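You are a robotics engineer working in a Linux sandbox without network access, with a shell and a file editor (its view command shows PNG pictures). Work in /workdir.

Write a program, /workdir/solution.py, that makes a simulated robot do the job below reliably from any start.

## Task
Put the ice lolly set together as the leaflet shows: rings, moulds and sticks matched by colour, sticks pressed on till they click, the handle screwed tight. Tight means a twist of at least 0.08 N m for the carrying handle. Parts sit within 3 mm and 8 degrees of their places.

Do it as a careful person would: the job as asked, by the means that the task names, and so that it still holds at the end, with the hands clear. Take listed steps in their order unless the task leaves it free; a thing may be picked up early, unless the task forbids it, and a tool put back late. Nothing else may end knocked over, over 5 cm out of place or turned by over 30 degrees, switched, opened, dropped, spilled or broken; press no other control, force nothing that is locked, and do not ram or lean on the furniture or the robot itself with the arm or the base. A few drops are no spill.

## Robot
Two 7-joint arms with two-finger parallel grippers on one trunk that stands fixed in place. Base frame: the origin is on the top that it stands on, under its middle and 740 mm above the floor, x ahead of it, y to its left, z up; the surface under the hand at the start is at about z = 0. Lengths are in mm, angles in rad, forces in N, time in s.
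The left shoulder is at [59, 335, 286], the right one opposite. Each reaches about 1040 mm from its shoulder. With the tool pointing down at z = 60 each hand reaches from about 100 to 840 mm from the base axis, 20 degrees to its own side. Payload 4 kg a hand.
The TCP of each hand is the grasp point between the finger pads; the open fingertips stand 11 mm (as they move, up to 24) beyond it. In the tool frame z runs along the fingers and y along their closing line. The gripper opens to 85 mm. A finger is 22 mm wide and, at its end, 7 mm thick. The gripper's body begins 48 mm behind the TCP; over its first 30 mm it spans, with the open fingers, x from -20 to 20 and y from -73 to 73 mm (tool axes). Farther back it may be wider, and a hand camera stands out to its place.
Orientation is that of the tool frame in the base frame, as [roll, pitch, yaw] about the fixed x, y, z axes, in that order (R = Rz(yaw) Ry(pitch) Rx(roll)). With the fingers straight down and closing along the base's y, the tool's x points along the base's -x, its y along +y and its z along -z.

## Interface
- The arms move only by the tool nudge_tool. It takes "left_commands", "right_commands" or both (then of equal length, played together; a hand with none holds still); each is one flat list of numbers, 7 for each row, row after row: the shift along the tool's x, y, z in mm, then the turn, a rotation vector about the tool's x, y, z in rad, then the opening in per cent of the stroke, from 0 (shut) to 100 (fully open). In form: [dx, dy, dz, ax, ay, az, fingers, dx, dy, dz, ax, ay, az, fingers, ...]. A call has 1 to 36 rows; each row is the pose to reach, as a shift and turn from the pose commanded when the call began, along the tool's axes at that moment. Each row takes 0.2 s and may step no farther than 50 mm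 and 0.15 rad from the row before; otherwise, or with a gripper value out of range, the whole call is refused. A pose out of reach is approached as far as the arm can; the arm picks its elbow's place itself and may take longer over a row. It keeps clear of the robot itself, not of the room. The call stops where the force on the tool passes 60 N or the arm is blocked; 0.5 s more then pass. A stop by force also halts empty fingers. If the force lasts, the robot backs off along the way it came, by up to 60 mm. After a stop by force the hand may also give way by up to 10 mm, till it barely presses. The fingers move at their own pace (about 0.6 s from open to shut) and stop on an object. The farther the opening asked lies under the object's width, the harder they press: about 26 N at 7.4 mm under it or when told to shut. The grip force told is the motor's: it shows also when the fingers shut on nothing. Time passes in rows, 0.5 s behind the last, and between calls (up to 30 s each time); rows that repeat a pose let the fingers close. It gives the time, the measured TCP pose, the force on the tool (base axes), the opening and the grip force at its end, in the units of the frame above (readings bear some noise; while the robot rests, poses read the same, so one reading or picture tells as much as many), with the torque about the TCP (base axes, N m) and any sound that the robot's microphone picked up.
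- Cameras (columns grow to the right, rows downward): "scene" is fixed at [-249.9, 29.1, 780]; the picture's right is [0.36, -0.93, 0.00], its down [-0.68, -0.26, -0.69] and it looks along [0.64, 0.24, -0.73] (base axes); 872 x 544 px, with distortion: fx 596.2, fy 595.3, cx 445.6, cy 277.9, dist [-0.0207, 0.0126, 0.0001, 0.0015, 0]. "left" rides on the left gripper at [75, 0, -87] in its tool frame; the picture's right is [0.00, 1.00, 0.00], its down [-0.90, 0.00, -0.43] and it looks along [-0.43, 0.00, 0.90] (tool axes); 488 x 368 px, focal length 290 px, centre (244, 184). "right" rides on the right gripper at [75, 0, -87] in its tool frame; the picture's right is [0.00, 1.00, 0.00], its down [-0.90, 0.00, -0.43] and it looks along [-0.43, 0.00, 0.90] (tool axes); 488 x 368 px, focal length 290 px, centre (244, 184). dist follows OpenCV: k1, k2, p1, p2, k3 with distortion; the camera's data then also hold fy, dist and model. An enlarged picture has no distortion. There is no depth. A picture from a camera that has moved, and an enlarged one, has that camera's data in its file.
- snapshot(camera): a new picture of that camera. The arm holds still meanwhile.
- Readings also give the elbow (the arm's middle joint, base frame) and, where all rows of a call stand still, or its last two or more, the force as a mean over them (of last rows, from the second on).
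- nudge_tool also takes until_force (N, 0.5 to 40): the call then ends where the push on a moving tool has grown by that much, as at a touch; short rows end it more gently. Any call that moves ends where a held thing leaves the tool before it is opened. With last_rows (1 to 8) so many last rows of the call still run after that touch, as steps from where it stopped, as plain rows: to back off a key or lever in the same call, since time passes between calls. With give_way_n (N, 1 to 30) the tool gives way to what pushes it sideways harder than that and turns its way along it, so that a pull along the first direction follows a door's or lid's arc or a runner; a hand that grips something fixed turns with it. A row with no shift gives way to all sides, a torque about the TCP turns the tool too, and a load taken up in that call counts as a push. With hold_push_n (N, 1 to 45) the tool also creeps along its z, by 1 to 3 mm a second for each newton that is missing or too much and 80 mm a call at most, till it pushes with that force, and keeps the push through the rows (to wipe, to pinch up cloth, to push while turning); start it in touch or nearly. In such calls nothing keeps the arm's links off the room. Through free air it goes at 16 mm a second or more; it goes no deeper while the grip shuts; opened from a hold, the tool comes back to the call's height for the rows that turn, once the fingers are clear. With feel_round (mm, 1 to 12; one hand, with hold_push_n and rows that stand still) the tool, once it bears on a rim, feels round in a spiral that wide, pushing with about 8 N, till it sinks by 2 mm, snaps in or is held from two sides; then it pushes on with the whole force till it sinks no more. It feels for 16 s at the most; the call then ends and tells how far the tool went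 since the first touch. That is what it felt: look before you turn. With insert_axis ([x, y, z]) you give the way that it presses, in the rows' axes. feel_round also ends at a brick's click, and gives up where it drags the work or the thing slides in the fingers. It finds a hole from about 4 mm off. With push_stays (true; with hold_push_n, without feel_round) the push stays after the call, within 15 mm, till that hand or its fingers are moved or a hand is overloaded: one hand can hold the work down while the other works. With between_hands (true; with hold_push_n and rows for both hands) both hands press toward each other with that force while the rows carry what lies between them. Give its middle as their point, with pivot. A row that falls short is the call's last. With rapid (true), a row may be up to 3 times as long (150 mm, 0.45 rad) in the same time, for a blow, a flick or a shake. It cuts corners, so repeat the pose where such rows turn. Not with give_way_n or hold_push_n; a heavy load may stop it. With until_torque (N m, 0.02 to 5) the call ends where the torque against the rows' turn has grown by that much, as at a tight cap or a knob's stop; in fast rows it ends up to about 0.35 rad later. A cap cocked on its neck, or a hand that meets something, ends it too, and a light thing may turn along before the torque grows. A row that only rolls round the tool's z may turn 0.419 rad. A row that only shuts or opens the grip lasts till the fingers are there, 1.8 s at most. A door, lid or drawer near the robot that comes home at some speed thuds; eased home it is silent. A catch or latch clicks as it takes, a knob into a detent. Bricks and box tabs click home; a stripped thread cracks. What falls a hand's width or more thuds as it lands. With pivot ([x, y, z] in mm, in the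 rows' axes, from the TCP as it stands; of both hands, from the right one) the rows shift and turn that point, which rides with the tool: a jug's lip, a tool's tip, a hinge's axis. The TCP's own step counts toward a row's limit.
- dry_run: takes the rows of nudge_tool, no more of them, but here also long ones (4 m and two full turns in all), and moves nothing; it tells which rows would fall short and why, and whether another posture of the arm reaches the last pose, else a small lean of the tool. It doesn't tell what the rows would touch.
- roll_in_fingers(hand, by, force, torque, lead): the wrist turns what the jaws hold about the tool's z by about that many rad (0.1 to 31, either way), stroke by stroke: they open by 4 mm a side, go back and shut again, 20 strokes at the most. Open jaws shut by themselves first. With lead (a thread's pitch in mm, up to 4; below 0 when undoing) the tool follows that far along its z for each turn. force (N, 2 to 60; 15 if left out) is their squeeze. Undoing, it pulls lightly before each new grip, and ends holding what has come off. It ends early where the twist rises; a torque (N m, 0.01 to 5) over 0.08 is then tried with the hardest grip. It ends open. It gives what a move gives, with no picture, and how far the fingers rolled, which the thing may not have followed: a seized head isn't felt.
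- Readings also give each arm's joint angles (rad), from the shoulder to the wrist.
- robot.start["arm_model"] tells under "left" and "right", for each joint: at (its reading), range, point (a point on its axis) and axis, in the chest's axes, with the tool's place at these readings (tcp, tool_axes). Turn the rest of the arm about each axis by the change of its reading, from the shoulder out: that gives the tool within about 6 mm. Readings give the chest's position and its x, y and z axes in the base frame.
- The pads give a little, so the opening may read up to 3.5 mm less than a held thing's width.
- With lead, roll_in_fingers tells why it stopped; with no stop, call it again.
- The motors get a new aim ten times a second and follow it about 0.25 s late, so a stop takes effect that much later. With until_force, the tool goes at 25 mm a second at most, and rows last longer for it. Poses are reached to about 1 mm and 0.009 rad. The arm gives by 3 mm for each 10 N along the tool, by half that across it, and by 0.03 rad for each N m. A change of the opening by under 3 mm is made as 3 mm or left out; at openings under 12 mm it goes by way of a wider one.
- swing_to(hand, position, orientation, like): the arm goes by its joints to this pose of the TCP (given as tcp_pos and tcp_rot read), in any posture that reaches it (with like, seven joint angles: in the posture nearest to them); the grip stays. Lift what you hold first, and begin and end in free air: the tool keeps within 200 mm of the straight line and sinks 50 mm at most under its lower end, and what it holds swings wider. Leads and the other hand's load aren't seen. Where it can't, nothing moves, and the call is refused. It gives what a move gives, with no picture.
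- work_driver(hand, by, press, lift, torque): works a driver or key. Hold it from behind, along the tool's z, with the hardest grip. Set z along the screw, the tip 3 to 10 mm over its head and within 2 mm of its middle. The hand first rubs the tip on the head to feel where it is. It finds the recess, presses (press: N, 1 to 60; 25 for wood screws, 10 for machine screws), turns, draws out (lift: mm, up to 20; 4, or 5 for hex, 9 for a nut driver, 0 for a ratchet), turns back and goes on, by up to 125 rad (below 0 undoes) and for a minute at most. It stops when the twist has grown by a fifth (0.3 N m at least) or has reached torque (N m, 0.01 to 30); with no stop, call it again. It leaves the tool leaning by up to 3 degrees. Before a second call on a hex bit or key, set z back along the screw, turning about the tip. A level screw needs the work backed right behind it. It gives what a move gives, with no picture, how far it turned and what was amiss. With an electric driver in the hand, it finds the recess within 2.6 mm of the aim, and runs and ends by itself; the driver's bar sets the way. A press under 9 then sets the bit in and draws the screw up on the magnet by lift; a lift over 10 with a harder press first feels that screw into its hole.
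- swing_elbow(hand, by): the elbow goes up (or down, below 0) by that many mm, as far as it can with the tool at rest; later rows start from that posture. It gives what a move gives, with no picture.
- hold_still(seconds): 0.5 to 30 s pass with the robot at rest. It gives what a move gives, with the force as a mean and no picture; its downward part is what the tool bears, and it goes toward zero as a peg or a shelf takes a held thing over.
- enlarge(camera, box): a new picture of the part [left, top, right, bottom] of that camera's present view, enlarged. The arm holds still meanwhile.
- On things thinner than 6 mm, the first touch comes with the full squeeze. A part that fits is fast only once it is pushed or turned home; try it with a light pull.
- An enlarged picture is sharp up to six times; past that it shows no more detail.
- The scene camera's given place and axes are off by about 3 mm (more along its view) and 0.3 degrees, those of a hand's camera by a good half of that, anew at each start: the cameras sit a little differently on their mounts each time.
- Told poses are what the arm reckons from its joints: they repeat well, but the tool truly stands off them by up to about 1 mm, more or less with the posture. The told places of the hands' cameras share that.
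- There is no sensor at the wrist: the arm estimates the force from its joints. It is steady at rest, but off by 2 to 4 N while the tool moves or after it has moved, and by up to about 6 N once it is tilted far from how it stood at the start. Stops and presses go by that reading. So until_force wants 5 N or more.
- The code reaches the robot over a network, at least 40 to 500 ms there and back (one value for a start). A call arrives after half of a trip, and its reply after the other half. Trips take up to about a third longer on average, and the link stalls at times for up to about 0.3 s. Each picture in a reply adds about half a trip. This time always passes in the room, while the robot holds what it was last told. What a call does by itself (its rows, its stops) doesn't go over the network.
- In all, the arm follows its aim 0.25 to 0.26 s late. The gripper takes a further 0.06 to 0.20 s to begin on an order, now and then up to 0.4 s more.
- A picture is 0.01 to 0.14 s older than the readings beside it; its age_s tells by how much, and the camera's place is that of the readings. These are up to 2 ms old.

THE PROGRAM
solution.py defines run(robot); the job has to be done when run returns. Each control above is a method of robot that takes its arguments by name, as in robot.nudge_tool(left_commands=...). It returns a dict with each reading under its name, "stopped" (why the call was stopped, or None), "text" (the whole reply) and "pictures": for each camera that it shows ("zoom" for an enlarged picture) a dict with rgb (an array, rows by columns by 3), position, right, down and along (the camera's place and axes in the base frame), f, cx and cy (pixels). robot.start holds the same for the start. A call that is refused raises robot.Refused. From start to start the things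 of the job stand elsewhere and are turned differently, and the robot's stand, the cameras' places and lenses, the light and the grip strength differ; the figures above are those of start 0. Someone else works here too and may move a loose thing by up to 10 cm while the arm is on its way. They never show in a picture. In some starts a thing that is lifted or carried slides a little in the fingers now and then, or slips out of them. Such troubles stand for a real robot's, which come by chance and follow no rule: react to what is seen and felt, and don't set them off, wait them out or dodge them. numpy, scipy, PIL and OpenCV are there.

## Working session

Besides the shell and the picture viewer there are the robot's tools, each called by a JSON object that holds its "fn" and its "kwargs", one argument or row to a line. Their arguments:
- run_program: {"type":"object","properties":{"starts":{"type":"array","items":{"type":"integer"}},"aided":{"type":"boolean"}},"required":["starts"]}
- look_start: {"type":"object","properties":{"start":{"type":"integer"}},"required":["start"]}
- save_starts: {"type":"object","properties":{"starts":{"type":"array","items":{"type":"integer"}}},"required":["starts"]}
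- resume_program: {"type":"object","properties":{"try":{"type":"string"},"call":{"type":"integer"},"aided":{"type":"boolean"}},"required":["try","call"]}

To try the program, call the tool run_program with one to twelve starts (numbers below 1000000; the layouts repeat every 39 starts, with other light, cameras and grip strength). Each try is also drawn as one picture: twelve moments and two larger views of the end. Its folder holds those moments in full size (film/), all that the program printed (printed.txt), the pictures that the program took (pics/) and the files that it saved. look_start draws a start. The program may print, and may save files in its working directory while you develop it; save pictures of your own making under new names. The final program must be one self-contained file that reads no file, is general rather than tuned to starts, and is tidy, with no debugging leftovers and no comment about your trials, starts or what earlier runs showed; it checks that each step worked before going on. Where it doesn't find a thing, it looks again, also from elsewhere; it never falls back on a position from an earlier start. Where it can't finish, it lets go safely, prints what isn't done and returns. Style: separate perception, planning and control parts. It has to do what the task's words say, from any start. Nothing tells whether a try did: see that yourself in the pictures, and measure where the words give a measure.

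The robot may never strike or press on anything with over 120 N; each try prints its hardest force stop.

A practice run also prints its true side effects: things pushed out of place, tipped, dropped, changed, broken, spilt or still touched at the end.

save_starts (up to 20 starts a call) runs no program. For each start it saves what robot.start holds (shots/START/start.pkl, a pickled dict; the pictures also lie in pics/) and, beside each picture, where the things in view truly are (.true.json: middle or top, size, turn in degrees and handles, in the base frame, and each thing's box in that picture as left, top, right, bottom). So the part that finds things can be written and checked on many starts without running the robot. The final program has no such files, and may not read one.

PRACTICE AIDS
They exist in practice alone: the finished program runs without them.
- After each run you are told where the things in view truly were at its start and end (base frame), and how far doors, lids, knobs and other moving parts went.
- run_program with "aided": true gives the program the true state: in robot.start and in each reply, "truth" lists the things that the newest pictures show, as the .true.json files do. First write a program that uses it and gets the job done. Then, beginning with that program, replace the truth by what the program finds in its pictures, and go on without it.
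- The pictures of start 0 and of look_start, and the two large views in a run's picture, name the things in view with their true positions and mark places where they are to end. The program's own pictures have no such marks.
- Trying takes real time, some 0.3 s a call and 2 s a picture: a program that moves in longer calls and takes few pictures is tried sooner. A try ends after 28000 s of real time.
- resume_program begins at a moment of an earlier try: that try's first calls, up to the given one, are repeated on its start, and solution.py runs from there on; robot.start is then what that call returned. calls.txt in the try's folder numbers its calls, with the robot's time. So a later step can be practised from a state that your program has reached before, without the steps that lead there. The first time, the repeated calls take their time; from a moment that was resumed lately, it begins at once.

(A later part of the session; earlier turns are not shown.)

```bash
cd /workdir && ls . src dev && wc -l src/*.py && cat src/00_head.py src/10_shapes.py
```

```text
.:
dev
pics
runs
shots
solution.py
src
start0
v

dev:
base.py
build.py
cover.py
data.py
explib.py
grip.py
mont.py
ortho.py
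prof.py
summ.py
survey_exp.py
t1.py
t2.py
t3.py
t4.py
t5.py
t6.py
t7.py
t8.py
t9.py

src:
00_head.py
10_shapes.py
20_view.py
30_find.py
40_kin.py
60_arm.py
  121 src/00_head.py
  313 src/10_shapes.py
  183 src/20_view.py
  213 src/30_find.py
  104 src/40_kin.py
  105 src/60_arm.py
 1039 total
"""Puts the ice lolly set together: moulds into the rings, sticks onto the moulds, handle onto the stud.

The file runs from the bottom layer up: geometry, shapes, perception, planning, control, the job.
Lengths are in mm, angles in rad, forces in N, torques in N m; places are in the robot's base frame.
"""
import itertools
from dataclasses import dataclass, replace
from functools import cache, cached_property

import cv2
import numpy as np
from scipy import ndimage
from scipy.spatial.transform import Rotation

HANDS = ("left", "right")
COLOURS = ("blue", "green", "red")
X, Y, UP = np.eye(3)


# ======================================================================================
# Geometry
# ======================================================================================

def norm(v):
    return np.linalg.norm(v, axis=-1)


def unit(v):
    v = np.asarray(v, float)
    return v / np.maximum(norm(v), 1e-9)[..., None]


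def wrap(angle):
    return (angle + np.pi) % (2 * np.pi) - np.pi


def ramp(value, zero, one):
    return np.clip((value - zero) / (one - zero), 0, 1)


def heading(angle):
    """Level unit vector(s) at this angle from the base's x."""
    return np.stack([np.cos(angle), np.sin(angle), np.zeros_like(angle, dtype=float)], -1)


def turn(axis, angle):
    """Rotation matrices about one unit axis, for one angle or an array of them."""
    k = np.array([[0, -axis[2], axis[1]], [axis[2], 0, -axis[0]], [-axis[1], axis[0], 0]], float)
    angle = np.asarray(angle, float)[..., None, None]
    return np.eye(3) + np.sin(angle) * k + (1 - np.cos(angle)) * (k @ k)


def from_rotvec(v):
    return Rotation.from_rotvec(v).as_matrix()


def to_rotvec(rot):
    return Rotation.from_matrix(rot).as_rotvec()


def angle_between(a, b):
    return float(np.arccos(np.clip(unit(a) @ unit(b), -1, 1)))


def rotation_onto(a, b):
    """The smallest rotation that takes direction a to direction b."""
    return from_rotvec(unit(np.cross(a, b)) * angle_between(a, b))


def frame_about(axis):
    """Frame(s) whose z is this axis and whose y is level."""
    side = unit(np.cross(UP, axis) + 1e-6 * Y)
    return np.stack([np.cross(side, axis), side, axis], -1)


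def pointing_down(yaw):
    """Tool axes with the fingers straight down and the camera's side towards this yaw."""
    return np.column_stack([heading(yaw), np.cross(-UP, heading(yaw)), -UP])


@dataclass
class Pose:
    """A place and axes; both may carry a leading batch dimension."""
    pos: np.ndarray
    rot: np.ndarray

    def __getitem__(self, index):
        return Pose(self.pos[index], self.rot[index])

    def __matmul__(self, other):
        return Pose(self.pos + (self.rot @ other.pos[..., None])[..., 0], self.rot @ other.rot)

    def inverse(self):
        back = np.swapaxes(self.rot, -1, -2)
        return Pose(-(back @ self.pos[..., None])[..., 0], back)

    def apply(self, points):
        """Points (K, 3) given in these axes, in the outer frame: (..., K, 3)."""
        return points @ np.swapaxes(self.rot, -1, -2) + self.pos[..., None, :]

    def local(self, points):
        """Points of the outer frame in these axes."""
        return (points - self.pos) @ self.rot

    def shifted(self, by):
        return Pose(self.pos + by, self.rot)

    def backed(self, by):
        """Drawn back along its own z."""
        return Pose(self.pos - by * self.rot[..., 2], self.rot)


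ORIGIN = Pose(np.zeros(3), np.eye(3))


def flat_pose(x, y, yaw):
    return Pose(np.stack([x, y, np.zeros_like(x, dtype=float)], -1), turn(UP, yaw))


def axial_pose(foot, axis=UP):
    return Pose(np.asarray(foot, float), frame_about(unit(axis)))


# ======================================================================================
# Solids. Each tells its distance from points, and its outline as seen from an eye: points
# on it, with outward normals that stand square to the line of sight.
# ======================================================================================

OUTLINE_STEP = 2.5


@dataclass(eq=False)
class Box:
    """Its outline is that of its +z face."""
    pose: Pose
    half: np.ndarray
    tint: str = "pale"

    @classmethod
    def spanning(cls, low, high, frame=ORIGIN, tint="pale"):
        low, high = np.array(low, float), np.array(high, float)
        return cls(frame @ ORIGIN.shifted((low + high) / 2), (high - low) / 2, tint)

    @property
    def bounds(self):
        return self.pose.pos, norm(self.half)

    def distance(self, points):
        over = np.abs(self.pose.local(points)) - self.half
        return norm(np.maximum(over, 0)) + np.minimum(over.max(-1), 0)

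    def corners(self):
        return self.pose.apply(self.half * list(itertools.product((-1, 1), repeat=3)))

    def outline(self, eye):
        points, normals = [], []
        for out, along in ((X, Y), (-X, Y), (Y, X), (-Y, X)):
            span = self.half @ along
            edge = self.half * (out + UP) + np.arange(4 - span, span - 3, 2 * OUTLINE_STEP)[:, None] * along
            normal = unit(np.cross(along, edge - self.pose.local(eye)))
            points.append(edge)
            normals.append(normal * np.sign(normal @ out)[:, None])
        return self.pose.apply(np.vstack(points)), np.vstack(normals) @ self.pose.rot.T


class Profile:
    """The side view of a turned body: corners (height, radius) from its foot to its top."""

    CELL, BORDER = 0.25, 30.0

    def __init__(self, *corners):
        self.corners = np.array([(corners[0][0], 0), *corners, (corners[-1][0], 0)], float)
        self.length, self.radius = self.corners.max(0)
        heights = np.arange(-self.BORDER, self.length + self.BORDER, self.CELL)[:, None]
        inside = np.arange(0, self.radius + self.BORDER, self.CELL) < self.radius_at(heights)
        self.field = self.CELL * (ndimage.distance_transform_edt(~inside) - ndimage.distance_transform_edt(inside))
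        self.field -= np.sign(self.field) * self.CELL / 2

    def radius_at(self, height):
        return np.interp(height, *self.corners.T, left=0, right=0)

    def distance(self, height, radius):
        row, column = (height + self.BORDER) / self.CELL, radius / self.CELL
        near_row, near_column = np.clip(row, 0, len(self.field) - 1), np.minimum(column, self.field.shape[1] - 1)
        beyond = self.CELL * np.hypot(row - near_row, column - near_column)
        return self.field[(near_row + 0.5).astype(int), (near_column + 0.5).astype(int)] + beyond

    @cached_property
    def slopes(self):
        """The outward normal of each side, as its angle above the level."""
        rise, spread = np.diff(self.corners, axis=0).T
        return np.arctan2(-spread, rise)

    @cached_property
    def rims(self):
        """Samples round the corners: height, radius, azimuth, and the range of their normals' slopes."""
        return np.array([(height, radius, azimuth, low, high)
                         for (height, radius), low, high in zip(self.corners[1:], self.slopes, self.slopes[1:])
                         for azimuth in np.linspace(0, 2 * np.pi, int(2 * np.pi * radius / OUTLINE_STEP), False)]).T

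    @cached_property
    def flanks(self):
        """Samples along the sides: height, radius and their normals' slope."""
        return np.array([(*(a + (b - a) * (height - a[0]) / (b[0] - a[0])), slope)
                         for a, b, slope in zip(self.corners, self.corners[1:], self.slopes)
                         for height in np.arange(a[0] + 1, b[0], OUTLINE_STEP)]).T

    def outline(self, eye):
        height, radius, slope = self.flanks
        facing = (radius + np.tan(slope) * (height - eye[2])) / max(np.hypot(*eye[:2]), 1e-6)
        edge_on = np.abs(facing) < 1
        samples = [np.array([height[edge_on], radius[edge_on],
                             np.arctan2(eye[1], eye[0]) + side * np.arccos(facing[edge_on]), slope[edge_on]])
                   for side in (-1, 1)]
        height, radius, azimuth, low, high = self.rims
        slope = np.arctan((heading(azimuth) @ eye - radius) / (height - eye[2] + 1e-6))
        samples.append(np.array([height, radius, azimuth, slope])[:, (low <= slope) & (slope <= high)])
        height, radius, azimuth, slope = np.hstack(samples)[..., None]
        out = heading(azimuth[:, 0])
        return radius * out + height * UP, np.cos(slope) * out + np.sin(slope) * UP


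@dataclass(eq=False)
class Turned:
    pose: Pose
    profile: Profile
    tint: str = "pale"

    @property
    def bounds(self):
        half = self.profile.length / 2
        return self.pose.pos + half * self.pose.rot[:, 2], np.hypot(half, self.profile.radius)

    def distance(self, points):
        x, y, z = self.pose.local(points).T
        return self.profile.distance(z, np.hypot(x, y))

    def outline(self, eye):
        points, normals = self.profile.outline(self.pose.local(eye))
        return self.pose.apply(points), normals @ self.pose.rot.T


@dataclass(eq=False)
class Balls:
    centres: np.ndarray
    radii: np.ndarray
    tint = None

    @cached_property
    def bounds(self):
        middle = self.centres.mean(0)
        return middle, (norm(self.centres - middle) + self.radii).max()

    def distance(self, points):
        squares = (points ** 2).sum(-1)[:, None] - 2 * points @ self.centres.T + (self.centres ** 2).sum(-1)
        return (np.sqrt(np.maximum(squares, 0)) - self.radii).min(-1)


def gaps(solids, centres, radii=0.0, far=40.0):
    """The gap from each sphere (..., 3) to the nearest solid, capped at far."""
    points = centres.reshape(-1, 3)
    sizes = np.broadcast_to(radii, centres.shape[:-1]).ravel()
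    gap = np.full(len(points), float(far))
    if len(points):
        low, high, largest, squares = points.min(0), points.max(0), sizes.max(), (points ** 2).sum(-1)
        for solid in solids:
            middle, reach = solid.bounds
            if norm(middle - np.clip(middle, low, high)) < reach + far + largest:
                near = np.flatnonzero(squares - 2 * (points @ middle) + middle @ middle < (reach + far + sizes) ** 2)
                gap[near] = np.minimum(gap[near], solid.distance(points[near]) - sizes[near])
    return gap.reshape(centres.shape[:-1])


# ======================================================================================
# The shapes of the set, of the things round it and of the robot
# ======================================================================================

PROFILES = {
    "mould": Profile((0, 12.7), (1.5, 14.2), (30, 14.2), (62, 17.9), (78, 17.9)),
    "stick": Profile((0, 2.8), (2, 4.25), (49, 4.25), (49, 14.6), (53, 14.6), (53, 20.5), (55.5, 21), (57.5, 20.4),
                     (58, 7.5), (92, 7.5), (95, 4.6)),
    "handle": Profile((0, 10), (16, 10), (34, 7), (105, 7), (111, 15.6), (127, 15.6), (132, 12)),
}
STAND_FLOOR, RING_TOP, BOSS_TOP, STUD_TOP = 10.0, 36.0, 30.0, 44.0
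RING_COLOURS = ("red", "green", "blue") * 2       # anticlockwise from the stand's own x
RING_FLOORS = 60 * heading(np.arange(6) * np.pi / 3) + STAND_FLOOR * UP
RING = Profile((0, 19), (RING_TOP - STAND_FLOOR, 19))
STICK_SEAT = 25.0                                 # a clicked stick's foot above its mould's foot
THREAD_START, THREAD_PITCH = 35.0, 1.25           # the handle's foot where it meets the thread


def panel(foot, top, width, tint):
    """A card that leans from a foot line to a top line, both along x; its +z face is on the -y side."""
    foot, top = np.array(foot, float), np.array(top, float)
    slope = unit(top - foot)
    frame = Pose(foot, np.column_stack([X, slope, np.cross(X, slope)]))
    return Box.spanning((-width / 2, 0, -4), (width / 2, norm(top - foot), 0), frame, tint)


# Solids without a tint are kept clear of, but not looked for.
FIXTURES = {
    "stand": [Turned(ORIGIN, Profile((0, 88), (STAND_FLOOR, 88))),
              Turned(ORIGIN, Profile((0, 12), (BOSS_TOP, 10), (BOSS_TOP, 4), (STUD_TOP, 4)), None),
              *(Turned(axial_pose(floor), RING, colour) for floor, colour in zip(RING_FLOORS, RING_COLOURS))],
    "leaflet": [panel((0, -96.5, 1), (0, 58.5, 265), 420, "pale"), panel((0, 92.5, 0), (0, 58.5, 262), 420, None)],
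    "stick board": [Box.spanning((-100, -115, 0), (100, 115, 8)),
                    *(Box.spanning((x - 17, -100, 8), (x + 17, 100, 60)) for x in (0, -70)),
                    Box.spanning((62, -4, 8), (70, 4, 22), tint=None)],
    "mould board": [Box.spanning((-72, -110, 8), (72, 110, 24)), Box.spanning((-75, -115, 0), (75, 115, 8))],
}
# The holes and pegs that hold a part upright: where its foot stands, and how far it must rise to come free.
SOCKETS = {
    ("mould", "mould board"): (np.array([(x, y, 8) for x in (-36, 36) for y in (-70, 0, 70)], float), 16.0),
    ("stick", "stick board"): (np.array([(x, y, 11) for x in (-70, 0) for y in (-70, 0, 70)], float), 49.0),
    ("handle", "stick board"): (np.array([(66, 0, 8)], float), 14.0),
    ("mould", "stand"): (RING_FLOORS, RING_TOP - STAND_FLOOR),
    ("stick", "stand"): (RING_FLOORS + STICK_SEAT * UP, 53.0),
    ("handle", "stand"): (np.array([BOSS_TOP * UP]), STUD_TOP - BOSS_TOP),
}


@dataclass(eq=False)
class Thing:
    """A fixture or a part; a part's z runs along it, from its foot."""
    kind: str
    colour: str
    pose: Pose
    support: float = 0.0          # the share of its outline that the pictures bear out

    @property
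    def name(self):
        return f"{self.colour} {self.kind}" if self.colour in COLOURS else self.kind

    @property
    def length(self):
        return PROFILES[self.kind].length if self.kind in PROFILES else 0.0

    @property
    def axis(self):
        return self.pose.rot[:, 2]

    def at(self, height):
        return self.pose.pos + np.multiply.outer(height, self.axis)

    @property
    def middle(self):
        return self.at(self.length / 2)

    def placed(self, pose):
        return replace(self, pose=pose)

    def offset_from(self, other):
        """How far apart two estimates of a thing are, at their worst."""
        if self.kind in PROFILES:
            ends = np.array([0, self.length])
            return norm(self.at(ends) - other.at(ends)).max()
        return norm(self.pose.apply(RING_FLOORS) - other.pose.apply(RING_FLOORS)).max()

    @cached_property
    def solids(self):
        if self.kind in PROFILES:
            return [Turned(self.pose, PROFILES[self.kind], self.colour)]
        return [replace(solid, pose=self.pose @ solid.pose) for solid in FIXTURES[self.kind]]

    def skin(self):
        return self.pose.apply(skin_points(self.kind))


@cache
def skin_points(kind):
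    """Points all over a part's surface, in its own frame."""
    profile = PROFILES[kind]
    heights = np.arange(4, profile.length, 8.0)
    rings = [*profile.corners[1:-1], *zip(heights, profile.radius_at(heights))]
    return np.vstack([radius * heading(np.linspace(0, 2 * np.pi, int(radius / 2) + 4, False)) + height * UP
                      for height, radius in rings])


def sockets(kind, fixture):
    return fixture.pose.apply(SOCKETS.get((kind, fixture.kind), [np.zeros((0, 3))])[0])


def holder_of(part, fixtures):
    """The fixture in whose socket a part stands, or None."""
    for fixture in fixtures:
        if part.axis[2] > 0.93 and (norm((sockets(part.kind, fixture) - part.pose.pos) * (1, 1, 0.6)) < 8).any():
            return fixture
    return None


def solids_of(things):
    return [solid for thing in things for solid in thing.solids]


TABLE = Box.spanning((-2000, -2000, -400), (2000, 2000, 0), tint=None)
# The mast between the arms: its foot, bracket and pole.
MAST = [Turned(ORIGIN, Profile((0, 48), (70, 48)), None), Box.spanning((-50, -30, 70), (84, 30, 118), tint=None),
        Box.spanning((-30, -30, 0), (30, 30, 900), axial_pose((10, 0, 100), (-0.18, 0, 1)), None)]
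COLUMN = Profile((0, 54), (336, 54))              # an arm's fixed first link

STROKE = 85.0


def fingertip(width):
    """How far the fingertips stand beyond the TCP at this opening."""
    return float(np.interp(width, (0, 17, 38, 60, 85), (24, 23.5, 22, 18.5, 11)))


def finger_balls(width):
    """Spheres (x, y, z, radius in the tool frame) that fill the finger on the +y side, and its linkage."""
    tip, pad = fingertip(width), width / 2
    knuckle = np.array([pad + 22, tip - 50])
    crank = np.array([np.interp(width, (0, 38, 85), (53, 60, 62)), np.interp(width, (0, 38, 85), (-63, -73, -87))])
    finger = [(x, pad + 3, tip - 3, 3.3) for x in (-7.7, 0, 7.7)]
    finger += [(x, pad + y, tip - 1, 1.2) for x in (-9.8, 9.8) for y in (1.2, 5.3)]
    finger += [(x, pad + 3, tip - z, 3) for x in (-8, 8) for z in (9, 16, 23, 30)]
    finger += [(x, pad + 7, tip - z, 7) for x in (-3, 3) for z in (12, 22, 32)]
    linkage = [(x, pad + 9, tip - 44, 9) for x in (-6, 6)]
    linkage += [(x, *(knuckle + (crank - knuckle) * t), 8.5) for x in (-6, 6) for t in (0, 0.33, 0.67, 1)]
    linkage += [(x, (pad + 7) * (1 - t) + 13 * t, (tip - 44) * (1 - t) - 78 * t, 8) for x in (-12, 12) for t in (0.25, 0.6)]
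    return np.array(finger), np.array(linkage)


@cache
def gripper_balls(width):
    """Spheres that fill the gripper, its camera and the wrist, in the tool frame: centres and radii."""
    finger = np.vstack(finger_balls(width))
    rows = [*finger, *finger * (1, -1, 1, 1), (0, 0, -67, 20), (0, -23, -85, 21), (0, 23, -85, 21)]
    rows += [(*(26 * heading(a)[:2]), -115, 15) for a in np.arange(8) * np.pi / 4]
    rows += [(0, 0, z, 41) for z in (-140, -170, -200, -230)] + [(0, 0, z, 48) for z in (-265, -305)]
    rows += [(-42, 0, -96, 19), (-42, 0, -110, 19), (82, 0, -100, 20), (54, 0, -114, 9)]
    rows += [(62, y, -152, 15) for y in (-33, -11, 11, 33)] + [(42, y, -152, 15) for y in (-33, 33)]
    rows = np.array(rows, float)
    return rows[:, :3], rows[:, 3]
```

```bash
cd /workdir && cat src/20_view.py
```

```text
# ======================================================================================
# Perception: pictures
# ======================================================================================

TINTS = (*COLOURS, "pale")


def chroma(rgb):
    """Two measures that shade hardly changes: red against green, and how bluish a pixel is.

    Wood, card and white plastic differ in the second alone."""
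    red, green, blue = cv2.split(np.log(cv2.GaussianBlur(rgb, (0, 0), 0.7) + 6))
    return red - green + 0.47 * (blue - green), blue - green


class Eye:
    """What is learnt about a hand's camera: how it sees the table's wood, and how it sits on its mount."""

    def __init__(self):
        self.wood = None
        self.mount = ORIGIN

    def balance(self, views):
        measures = np.array([chroma(view.rgb[:len(view.rgb) * 3 // 5]) for view in views])
        self.wood = float(np.median(measures[:, 0])), float(np.percentile(measures[:, 1], 35))


class View:
    """One picture of a hand's camera."""

    def __init__(self, picture, eye, tool, width):
        self.eye, self.rgb = eye, picture["rgb"].astype(np.float32)
        axes = np.column_stack([picture[name] for name in ("right", "down", "along")])
        self.told = Pose(np.array(picture["position"], float), Rotation.from_matrix(axes).as_matrix())
        self.focal, self.centre = picture["f"], np.array([picture["cx"], picture["cy"]]) - 0.5
        self.open = self.beside_fingers(tool, width)

    @property
    def camera(self):
        return self.told @ self.eye.mount

    def project(self, points):
        local = self.camera.local(points)
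        return self.centre + self.focal * local[..., :2] / np.maximum(local[..., 2:], 1)

    def beside_fingers(self, tool, width):
        """The pixels that the hand's own fingers don't hide."""
        mask = np.ones(self.rgb.shape[:2], np.float32)
        corners = np.array(list(itertools.product((-1, 1), repeat=3)))
        for balls in finger_balls(width):
            points = (balls[:, None, :3] + (balls[:, None, 3:] + 0.7) * corners).reshape(-1, 3)
            for side in (1, -1):
                self.blank(mask, tool.apply(points * (1, side, 1)))
        return mask

    def blank(self, mask, points):
        """Sets the mask to 0 where the hull of these points is."""
        if len(points):
            cv2.fillConvexPoly(mask, cv2.convexHull(np.clip(self.project(points), -2e4, 2e4).astype(np.int32)), 0)

    @cached_property
    def tints(self):
        """How much each pixel has of each tint. Pale runs from the table's wood, at 0, to white, at 1."""
        ruddy, bluish = (measure - wood for measure, wood in zip(chroma(self.rgb), self.eye.wood))
        light = np.log(cv2.GaussianBlur(self.rgb[..., 1], (0, 0), 0.7) + 6)
        dark = np.clip(np.median(light[:len(light) * 3 // 5]) - light, 0, 0.8)
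        blue = ramp(bluish + 0.3 * dark, 0.44, 0.66) * ramp(ruddy, 0.2, 0.1)      # its flanks mirror the wood
        green = ramp(ruddy, -0.08, -0.32) * ramp(bluish, 0.55, 0.35)
        red = ramp(ruddy, 0.08, 0.3)
        pale = np.clip(bluish / 0.4, -0.2, 1) * np.maximum(1 - blue - green - red, 0)
        return np.dstack([blue, green, red, pale]).astype(np.float32)

    def sample(self, image, points):
        """The image's values at points (N, K, 3); 0 outside it."""
        return cv2.remap(image, self.project(points).astype(np.float32), None, cv2.INTER_LINEAR)

    def covers(self, points):
        return self.sample(self.open, points[None])[0] > 0.99


# ======================================================================================
# Perception: fitting shapes to the edges in pictures
# ======================================================================================

@dataclass
class Edges:
    """Points on a thing's outline, and how far along their normals one picture has the edge."""
    points: np.ndarray
    normals: np.ndarray
    offsets: np.ndarray
    contrasts: np.ndarray
    pixel: float                  # a pixel's size at the thing


def open_outline(solid, view, others):
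    """The part of a solid's outline that is in the picture, isn't hidden and has another tint behind it."""
    eye = view.camera.pos
    points, normals = solid.outline(eye)
    keep = view.covers(points) if len(points) else np.zeros(0, bool)
    points, normals = points[keep], normals[keep]
    starts, sights = (points + 0.9 * normals)[:, None], unit(points - eye)[:, None]
    before = starts - sights * np.geomspace(3, 240, 40)[:, None]
    keep = gaps([other for other in others if other is not solid], before, far=1).min(-1, initial=1) > 0.3
    alike = [other for other in others if other is not solid and other.tint == solid.tint != "pale"]
    if isinstance(solid, Turned):
        along = starts + sights * np.sinh(np.linspace(-2, 2, 51))[:, None] * 25
        keep &= gaps([solid, *alike], along, far=1).min(-1, initial=1) > 0.3
    return points[keep], normals[keep]


def find_edges(solid, view, others, reach):
    """Looks up to reach mm to either side of the outline for a step from the solid's tint to another."""
    points, normals = open_outline(solid, view, others)
    if len(points) < 3:
        return None
    pixel = np.median(view.camera.local(points)[:, 2]) / view.focal
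    step = max(pixel / 2, reach / 16)
    count = int(reach / step) + 2
    offsets = np.arange(-count - 4, count + 5) * step
    probes = points[:, None] + offsets[:, None] * normals[:, None]
    tint, rgb = view.sample(view.tints, probes)[..., TINTS.index(solid.tint)], view.sample(view.rgb, probes)
    contrast = np.clip((tint[:, :-8] - tint[:, 8:]) * (3 if solid.tint == "pale" else 1), 0, 1)
    steepness = norm(rgb[:, 5:-3] - rgb[:, 3:-5])
    in_view = view.sample(view.open, probes)
    merit = steepness * contrast * (1 - 0.4 * (offsets[4:-4] / offsets[-5]) ** 2) * in_view[:, :-8] * in_view[:, 8:]
    rows, best = np.arange(len(points)), merit[:, 1:-1].argmax(1) + 1
    low, peak, high = (steepness[rows, best + k] for k in (-1, 0, 1))
    shift = np.clip((high - low) / np.maximum(2 * (2 * peak - low - high), 1e-3), -1, 1)
    return Edges(points, normals, offsets[best + 4] + shift * step, contrast[rows, best], pixel)


def twist_rows(edges, about, axes):
    """How each edge point moves along its normal with a shift and a turn about a point, in these axes."""
    return np.hstack([edges.normals @ axes, np.cross(edges.points - about, edges.normals) @ axes])


def twisted(pose, twist, about, axes):
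    spin = from_rotvec(axes @ twist[3:])
    return Pose(about + spin @ (pose.pos - about) + axes @ twist[:3], spin @ pose.rot)


# How far a first estimate may be off: shifts and turns, one standard deviation each.
LOOSE = np.array([10, 10, 10, 0.3, 0.3, 0.3])
ON_THE_TABLE = np.array([10, 10, 0.15, 1e-4, 1e-4, 0.1])
MOUNT = np.array([1.2, 1.2, 1.8, 0.003, 0.003, 0.003])


def fit(things, views, around=(), reaches=(7, 4, 2.5), spread=None, axes=ORIGIN.rot, eyes=()):
    """The things, moved until their outlines lie on the pictures' edges.

    around are the solids that may hide them. The mounts of the eyes named are set right as well."""
    spreads = [(LOOSE if thing.kind in PROFILES else ON_THE_TABLE) if spread is None else spread for thing in things]
    stiffness = np.concatenate(spreads + [MOUNT] * len(eyes)) ** -2.0
    moved = np.zeros(len(stiffness))
    for reach in reaches:
        others, found = [*around, *solids_of(things)], []
        for (index, thing), view in itertools.product(enumerate(things), views):
            for edges in filter(None, (find_edges(solid, view, others, reach) for solid in thing.solids if solid.tint)):
                rows = np.zeros((len(edges.points), len(things) + len(eyes), 6))
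                rows[:, index] = twist_rows(edges, thing.middle, axes)
                if view.eye in eyes:
                    rows[:, len(things) + eyes.index(view.eye)] = -twist_rows(edges, view.camera.pos, view.camera.rot)
                found.append((rows.reshape(len(rows), -1), edges.offsets, edges.contrasts,
                              np.full(len(rows), 0.3 + 0.7 * edges.pixel), np.full(len(rows), index)))
        if not found:
            return [replace(thing, support=0.0) for thing in things]
        rows, offsets, contrasts, noise, owners = map(np.concatenate, zip(*found))
        change = np.zeros(len(moved))
        for tolerance in np.geomspace(reach / 1.5, reach / 5, 6):
            weights = contrasts / noise ** 2 / (1 + ((offsets - rows @ change) / tolerance) ** 2) ** 2
            change = np.linalg.solve(rows.T @ (rows * weights[:, None]) + np.diag(stiffness),
                                     rows.T @ (weights * offsets) - stiffness * moved)
        moved += change
        borne_out = (np.abs(offsets - rows @ change) < 0.4 + 1.1 * noise) * ramp(contrasts, 0.1, 0.4)
        twists = change.reshape(-1, 6)
        things = [replace(thing, pose=twisted(thing.pose, twist, thing.middle, axes),
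                          support=borne_out[owners == index].sum() / ((owners == index).sum() + 8))
                  for (index, thing), twist in zip(enumerate(things), twists)]
        for eye, twist in zip(eyes, twists[len(things):]):
            eye.mount = eye.mount @ Pose(twist[:3], from_rotvec(twist[3:]))
    return things
```

```bash
cd /workdir && cat src/30_find.py
```

```text
# ======================================================================================
# Perception: finding things in a set of pictures
# ======================================================================================

class Volume:
    """For each cell of the space over the table, the mean of the tints that the pictures show there."""

    LOW, HIGH, CELL = np.array([-20.0, -440, 0]), np.array([800.0, 720, 176]), 4.0

    def __init__(self, views, fixtures=()):
        self.shape = ((self.HIGH - self.LOW) / self.CELL).astype(int)
        self.values = np.zeros((*self.shape[[2, 1, 0]], len(TINTS)), np.float32)
        blocks = [solid.corners() for solid in solids_of(fixtures) if isinstance(solid, Box)]
        images = [without_white(view, fixtures) for view in views]
        for layer, values in enumerate(self.values):
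            seen = np.full(values.shape[:2], 0.5, np.float32)
            for view, image in zip(views, images):
                tints, weight = self.layer(view, image, layer * self.CELL, blocks)
                values += tints * weight[..., None]
                seen += weight
            values /= seen[..., None]

    def layer(self, view, image, z, blocks):
        """A picture's tints laid on the level z, and where it sees that level past the blocks."""
        camera, size = view.camera, tuple(self.shape[:2])
        lens = np.array([[view.focal, 0, view.centre[0]], [0, view.focal, view.centre[1]], [0, 0, 1]])
        warp = lens @ camera.rot.T @ np.column_stack([self.CELL * X, self.CELL * Y, self.LOW + z * UP - camera.pos])
        tints, weight = (cv2.warpPerspective(source, warp, size, flags=cv2.INTER_LINEAR | cv2.WARP_INVERSE_MAP)
                         for source in (image, view.open))
        weight *= warp[2, 0] * np.arange(size[0]) + warp[2, 1] * np.arange(size[1])[:, None] + warp[2, 2] > 0
        for corners in blocks:
            above = part_above(corners, z + 1)
            if len(above) and above[:, 2].max() < camera.pos[2] - 20:
                shadow = camera.pos + (above - camera.pos) * (camera.pos[2] - z) / (camera.pos[2] - above[:, 2:])
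                cells = np.round((shadow - self.LOW)[:, :2] / self.CELL).astype(np.int32)
                cv2.fillConvexPoly(weight, cv2.convexHull(cells), 0)
        return tints, weight

    def read(self, points, tints):
        cells = np.clip(((points - self.LOW) / self.CELL + 0.5).astype(int), 0, self.shape - 1)
        return self.values[cells[..., 2], cells[..., 1], cells[..., 0], tints]

    def places(self, tint, least):
        return self.LOW + self.CELL * np.argwhere(self.values[..., TINTS.index(tint)] > least)[:, ::-1]


def without_white(view, fixtures):
    """A picture's tints, less the white of the leaflet and the stand."""
    keep = np.ones(view.open.shape, np.float32)
    for fixture in fixtures:
        if fixture.kind in ("leaflet", "stand"):
            points = fixture.solids[0].outline(view.camera.pos)[0]
            view.blank(keep, points[view.camera.local(points)[:, 2] > 20])
    return np.dstack([view.tints[..., :-1], view.tints[..., -1] * cv2.erode(keep, np.ones((5, 5)))])


def part_above(corners, z):
    """Points whose hull is the part of a convex body that lies above the level z."""
    high, low = corners[corners[:, 2] > z], corners[corners[:, 2] <= z]
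    share = (high[:, None, 2:] - z) / (high[:, None, 2:] - low[:, 2:])
    return np.vstack([high, (high[:, None] + share * (low - high[:, None])).reshape(-1, 3)])


def distinct(things, apart, most):
    kept = []
    for thing in things:
        if all(thing.offset_from(other) > apart for other in kept):
            kept.append(thing)
            if len(kept) == most:
                break
    return kept


def propose_fixture(kind, volume, taken):
    """Likely places of a fixture: where its outline has its tints just inside, and not just outside."""
    probes = []
    for solid in FIXTURES[kind]:
        if solid.tint:
            points, normals = solid.outline(1e4 * UP)
            step = 1.0 if solid.tint in COLOURS else 0.3 if "board" in kind else 0.6
            probes += [(point - 3 * normal, point + 5 * normal, TINTS.index(solid.tint), step)
                       for point, normal in zip(points, normals) if point[2] < 150]
    inside, outside, tints, steps = map(np.array, zip(*probes[::len(probes) // 70]))
    border, (width, height) = 60, volume.shape[:2]
    layer = cache(lambda z, tint: np.pad(volume.values[z, ..., tint], border, "edge"))
    best, yaws = np.zeros((2, height, width), np.float32)
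    for yaw in np.arange(0, 2 * np.pi, np.radians(2 if kind == "leaflet" else 3)):
        cells = np.round(np.array([inside, outside]) @ turn(UP, yaw).T / volume.CELL).astype(int) + (border, border, 0)
        score = np.zeros_like(best)
        for (x, y, z), (u, v, _), tint, step in zip(*cells, tints, steps):
            rise = layer(z, tint)[y:y + height, x:x + width] - layer(z, tint)[v:v + height, u:u + width]
            score += np.clip(rise / np.float32(step), -0.3, 1)
        yaws[score > best] = yaw
        best = np.maximum(best, score)
    peaks = np.argwhere(best == ndimage.maximum_filter(best, 7))
    peaks = sorted(peaks, key=lambda peak: -best[tuple(peak)])[:60]
    things = [Thing(kind, "pale", flat_pose(*(volume.LOW[:2] + volume.CELL * np.array([x, y])), yaws[y, x]),
                    best[y, x] / len(tints)) for y, x in peaks]
    return [thing for thing in things if gaps(taken, thing.pose.apply(inside * 0.85 + UP)).min() > 0][:4]


@cache
def part_template(kind):
    """Points about a part's middle, for each of its slices: five within it, then one on either side."""
    profile = PROFILES[kind]
    heights = np.array([*np.linspace(4, profile.length - 4, 9), *([54, 55, 56] if kind == "stick" else [])])
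    radii = profile.radius_at(heights)[:, None, None]
    within, beside = np.array([0 * X, X, -X, Y, -Y]) * (radii - 4), np.array([Y, -Y]) * (radii + 6)
    return np.concatenate([within, beside], 1) + (heights[:, None, None] - profile.length / 2) * UP


def best_of_each_region(states, scores, count):
    regions = np.round(states[:, :2] / 40) @ (1000, 1)
    order = np.lexsort((-scores, regions))
    chosen = order[np.arange(len(order)) - np.searchsorted(regions[order], regions[order]) < count]
    chosen = chosen[np.argsort(-scores[chosen])[:1500]]
    return states[chosen], scores[chosen]


def propose_parts(kind, colour, volume, fixtures, solids, rng):
    """Likely poses of parts of one kind and colour: first those in the fixtures' sockets, then the loose ones.

    Random poses (middle and axis) walk uphill, towards having the tint within them and not beside them."""
    template, half = part_template(kind), PROFILES[kind].length / 2
    places = volume.places(colour, 0.4)
    places = places[(gaps(solids, places, far=9) > (8 if colour == "pale" else 2)) & (places[:, 2] < 130)]
    if not len(places):
        return []

    def score(states):
        points = axial_pose(states[:, :3], states[:, 3:]).apply(template.reshape(-1, 3))
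        tints = volume.read(points, TINTS.index(colour)).reshape(len(states), -1, 7)
        return (tints[..., :5].mean(-1) - (1.0 if colour == "pale" else 0.5) * tints[..., 5:].max(-1)).mean(-1)

    count = 80000 if colour == "pale" else 16000
    states = np.hstack([rng.choice(places, count) + rng.normal(0, 4, (count, 3)), unit(rng.normal(size=(count, 3)))])
    states, scores = best_of_each_region(states, np.concatenate([*map(score, np.split(states, 16))]), 25)
    for step in np.geomspace(5, 0.7, 50):
        tried = states + step * np.array([1, 1, 1, 0.04, 0.04, 0.04]) * rng.standard_normal(states.shape)
        tried_scores = score(tried)
        better = tried_scores > scores
        states[better], scores[better] = tried[better], tried_scores[better]
    states, scores = best_of_each_region(states, scores, 8)
    upright = np.array([(*(foot + half * UP), *UP) for fixture in fixtures for foot in sockets(kind, fixture)])
    likely = [*(upright[(score(upright) > 0.2) | (kind == "handle")] if len(upright) else []), *states[scores > 0.25 * scores[0]]]
    return distinct((Thing(kind, colour, axial_pose(state[:3] - half * unit(state[3:]), state[3:]))
                     for state in likely), 18, 50)


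def find_fixtures(views, eyes):
    """The fixtures that the pictures show, by kind. The stand, found first, sets the cameras' mounts right."""
    volume, found = Volume(views), {}
    for kind in FIXTURES:
        taken, best, merit = solids_of(found.values()), None, 0.0
        for guess in propose_fixture(kind, volume, taken):
            if guess.support + 0.65 > merit:
                thing, = fit([guess], views, taken, reaches=(10, 7, 4, 2.5))
                if guess.support + thing.support > merit and thing.support > 0.3:
                    best, merit = thing, guess.support + thing.support
        if best:
            found[kind], = fit([best], views, taken, reaches=(4, 2.5), eyes=eyes if kind == "stand" else ())
    return found


def rivals(a, b):
    """Whether two parts claim the same room; a stick may stand in a mould, and a part on the stand."""
    if {a.kind, b.kind} == {"mould", "stick"}:
        mould, stick = (a, b) if a.kind == "mould" else (b, a)
        if mould.axis @ stick.axis > 0.9 and norm(stick.at(53) - mould.at(mould.length)) < 14:
            return False
    return any((gaps(one.solids, other.skin(), far=1) < -1.5).mean() > 0.06 for one, other in ((a, b), (b, a)))


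def pick_out(candidates):
    """The best borne-out parts, no more than the set has of each, and no two in the same room."""
    parts = []
    for part in sorted(candidates, key=lambda part: -part.support):
        wanted = sum(other.name == part.name for other in parts) < (1 if part.kind == "handle" else 2)
        if wanted and part.support > 0.3 and not any(rivals(part, other) for other in parts):
            parts.append(part)
    return parts


def sunk(part, fixtures, solids):
    """How deep a part that stands in no socket reaches into the solids."""
    return 0.0 if holder_of(part, fixtures) else -gaps(solids, part.skin(), far=1).min()


def flipped(part):
    """The part turned end for end; a stick's disc stays where it is."""
    return part.placed(axial_pose(part.at(111 if part.kind == "stick" else part.length), -part.axis))


def find_parts(views, fixtures, solids):
    """The parts that the pictures show, among these fixtures and other solids."""
    volume, rng = Volume(views, fixtures), np.random.default_rng(0)
    solids, candidates = [*solids, *solids_of(fixtures)], []
    for colour, kind in [*itertools.product(COLOURS[::-1], ("mould", "stick")), ("pale", "handle")]:
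        tries = 12
        for guess in propose_parts(kind, colour, volume, fixtures, solids, rng):
            sure = [part for part in pick_out(candidates) if part.support > 0.65]
            if not tries or sum(part.name == guess.name for part in sure) == (1 if kind == "handle" else 2):
                break
            if sunk(guess, fixtures, solids) > 13 or any(rivals(guess, part) for part in sure):
                continue
            tries -= 1
            fitted = fit([guess], views, solids + solids_of(sure), reaches=(9, 6, 4, 2.5))
            if fitted[0].support > 0.3 and not holder_of(fitted[0], fixtures):
                fitted += fit([flipped(fitted[0])], views, solids + solids_of(sure), reaches=(9, 6, 4, 2.5))
            candidates += [part for part in fitted if sunk(part, fixtures, solids) < 4.5]
    return pick_out(candidates), candidates
```

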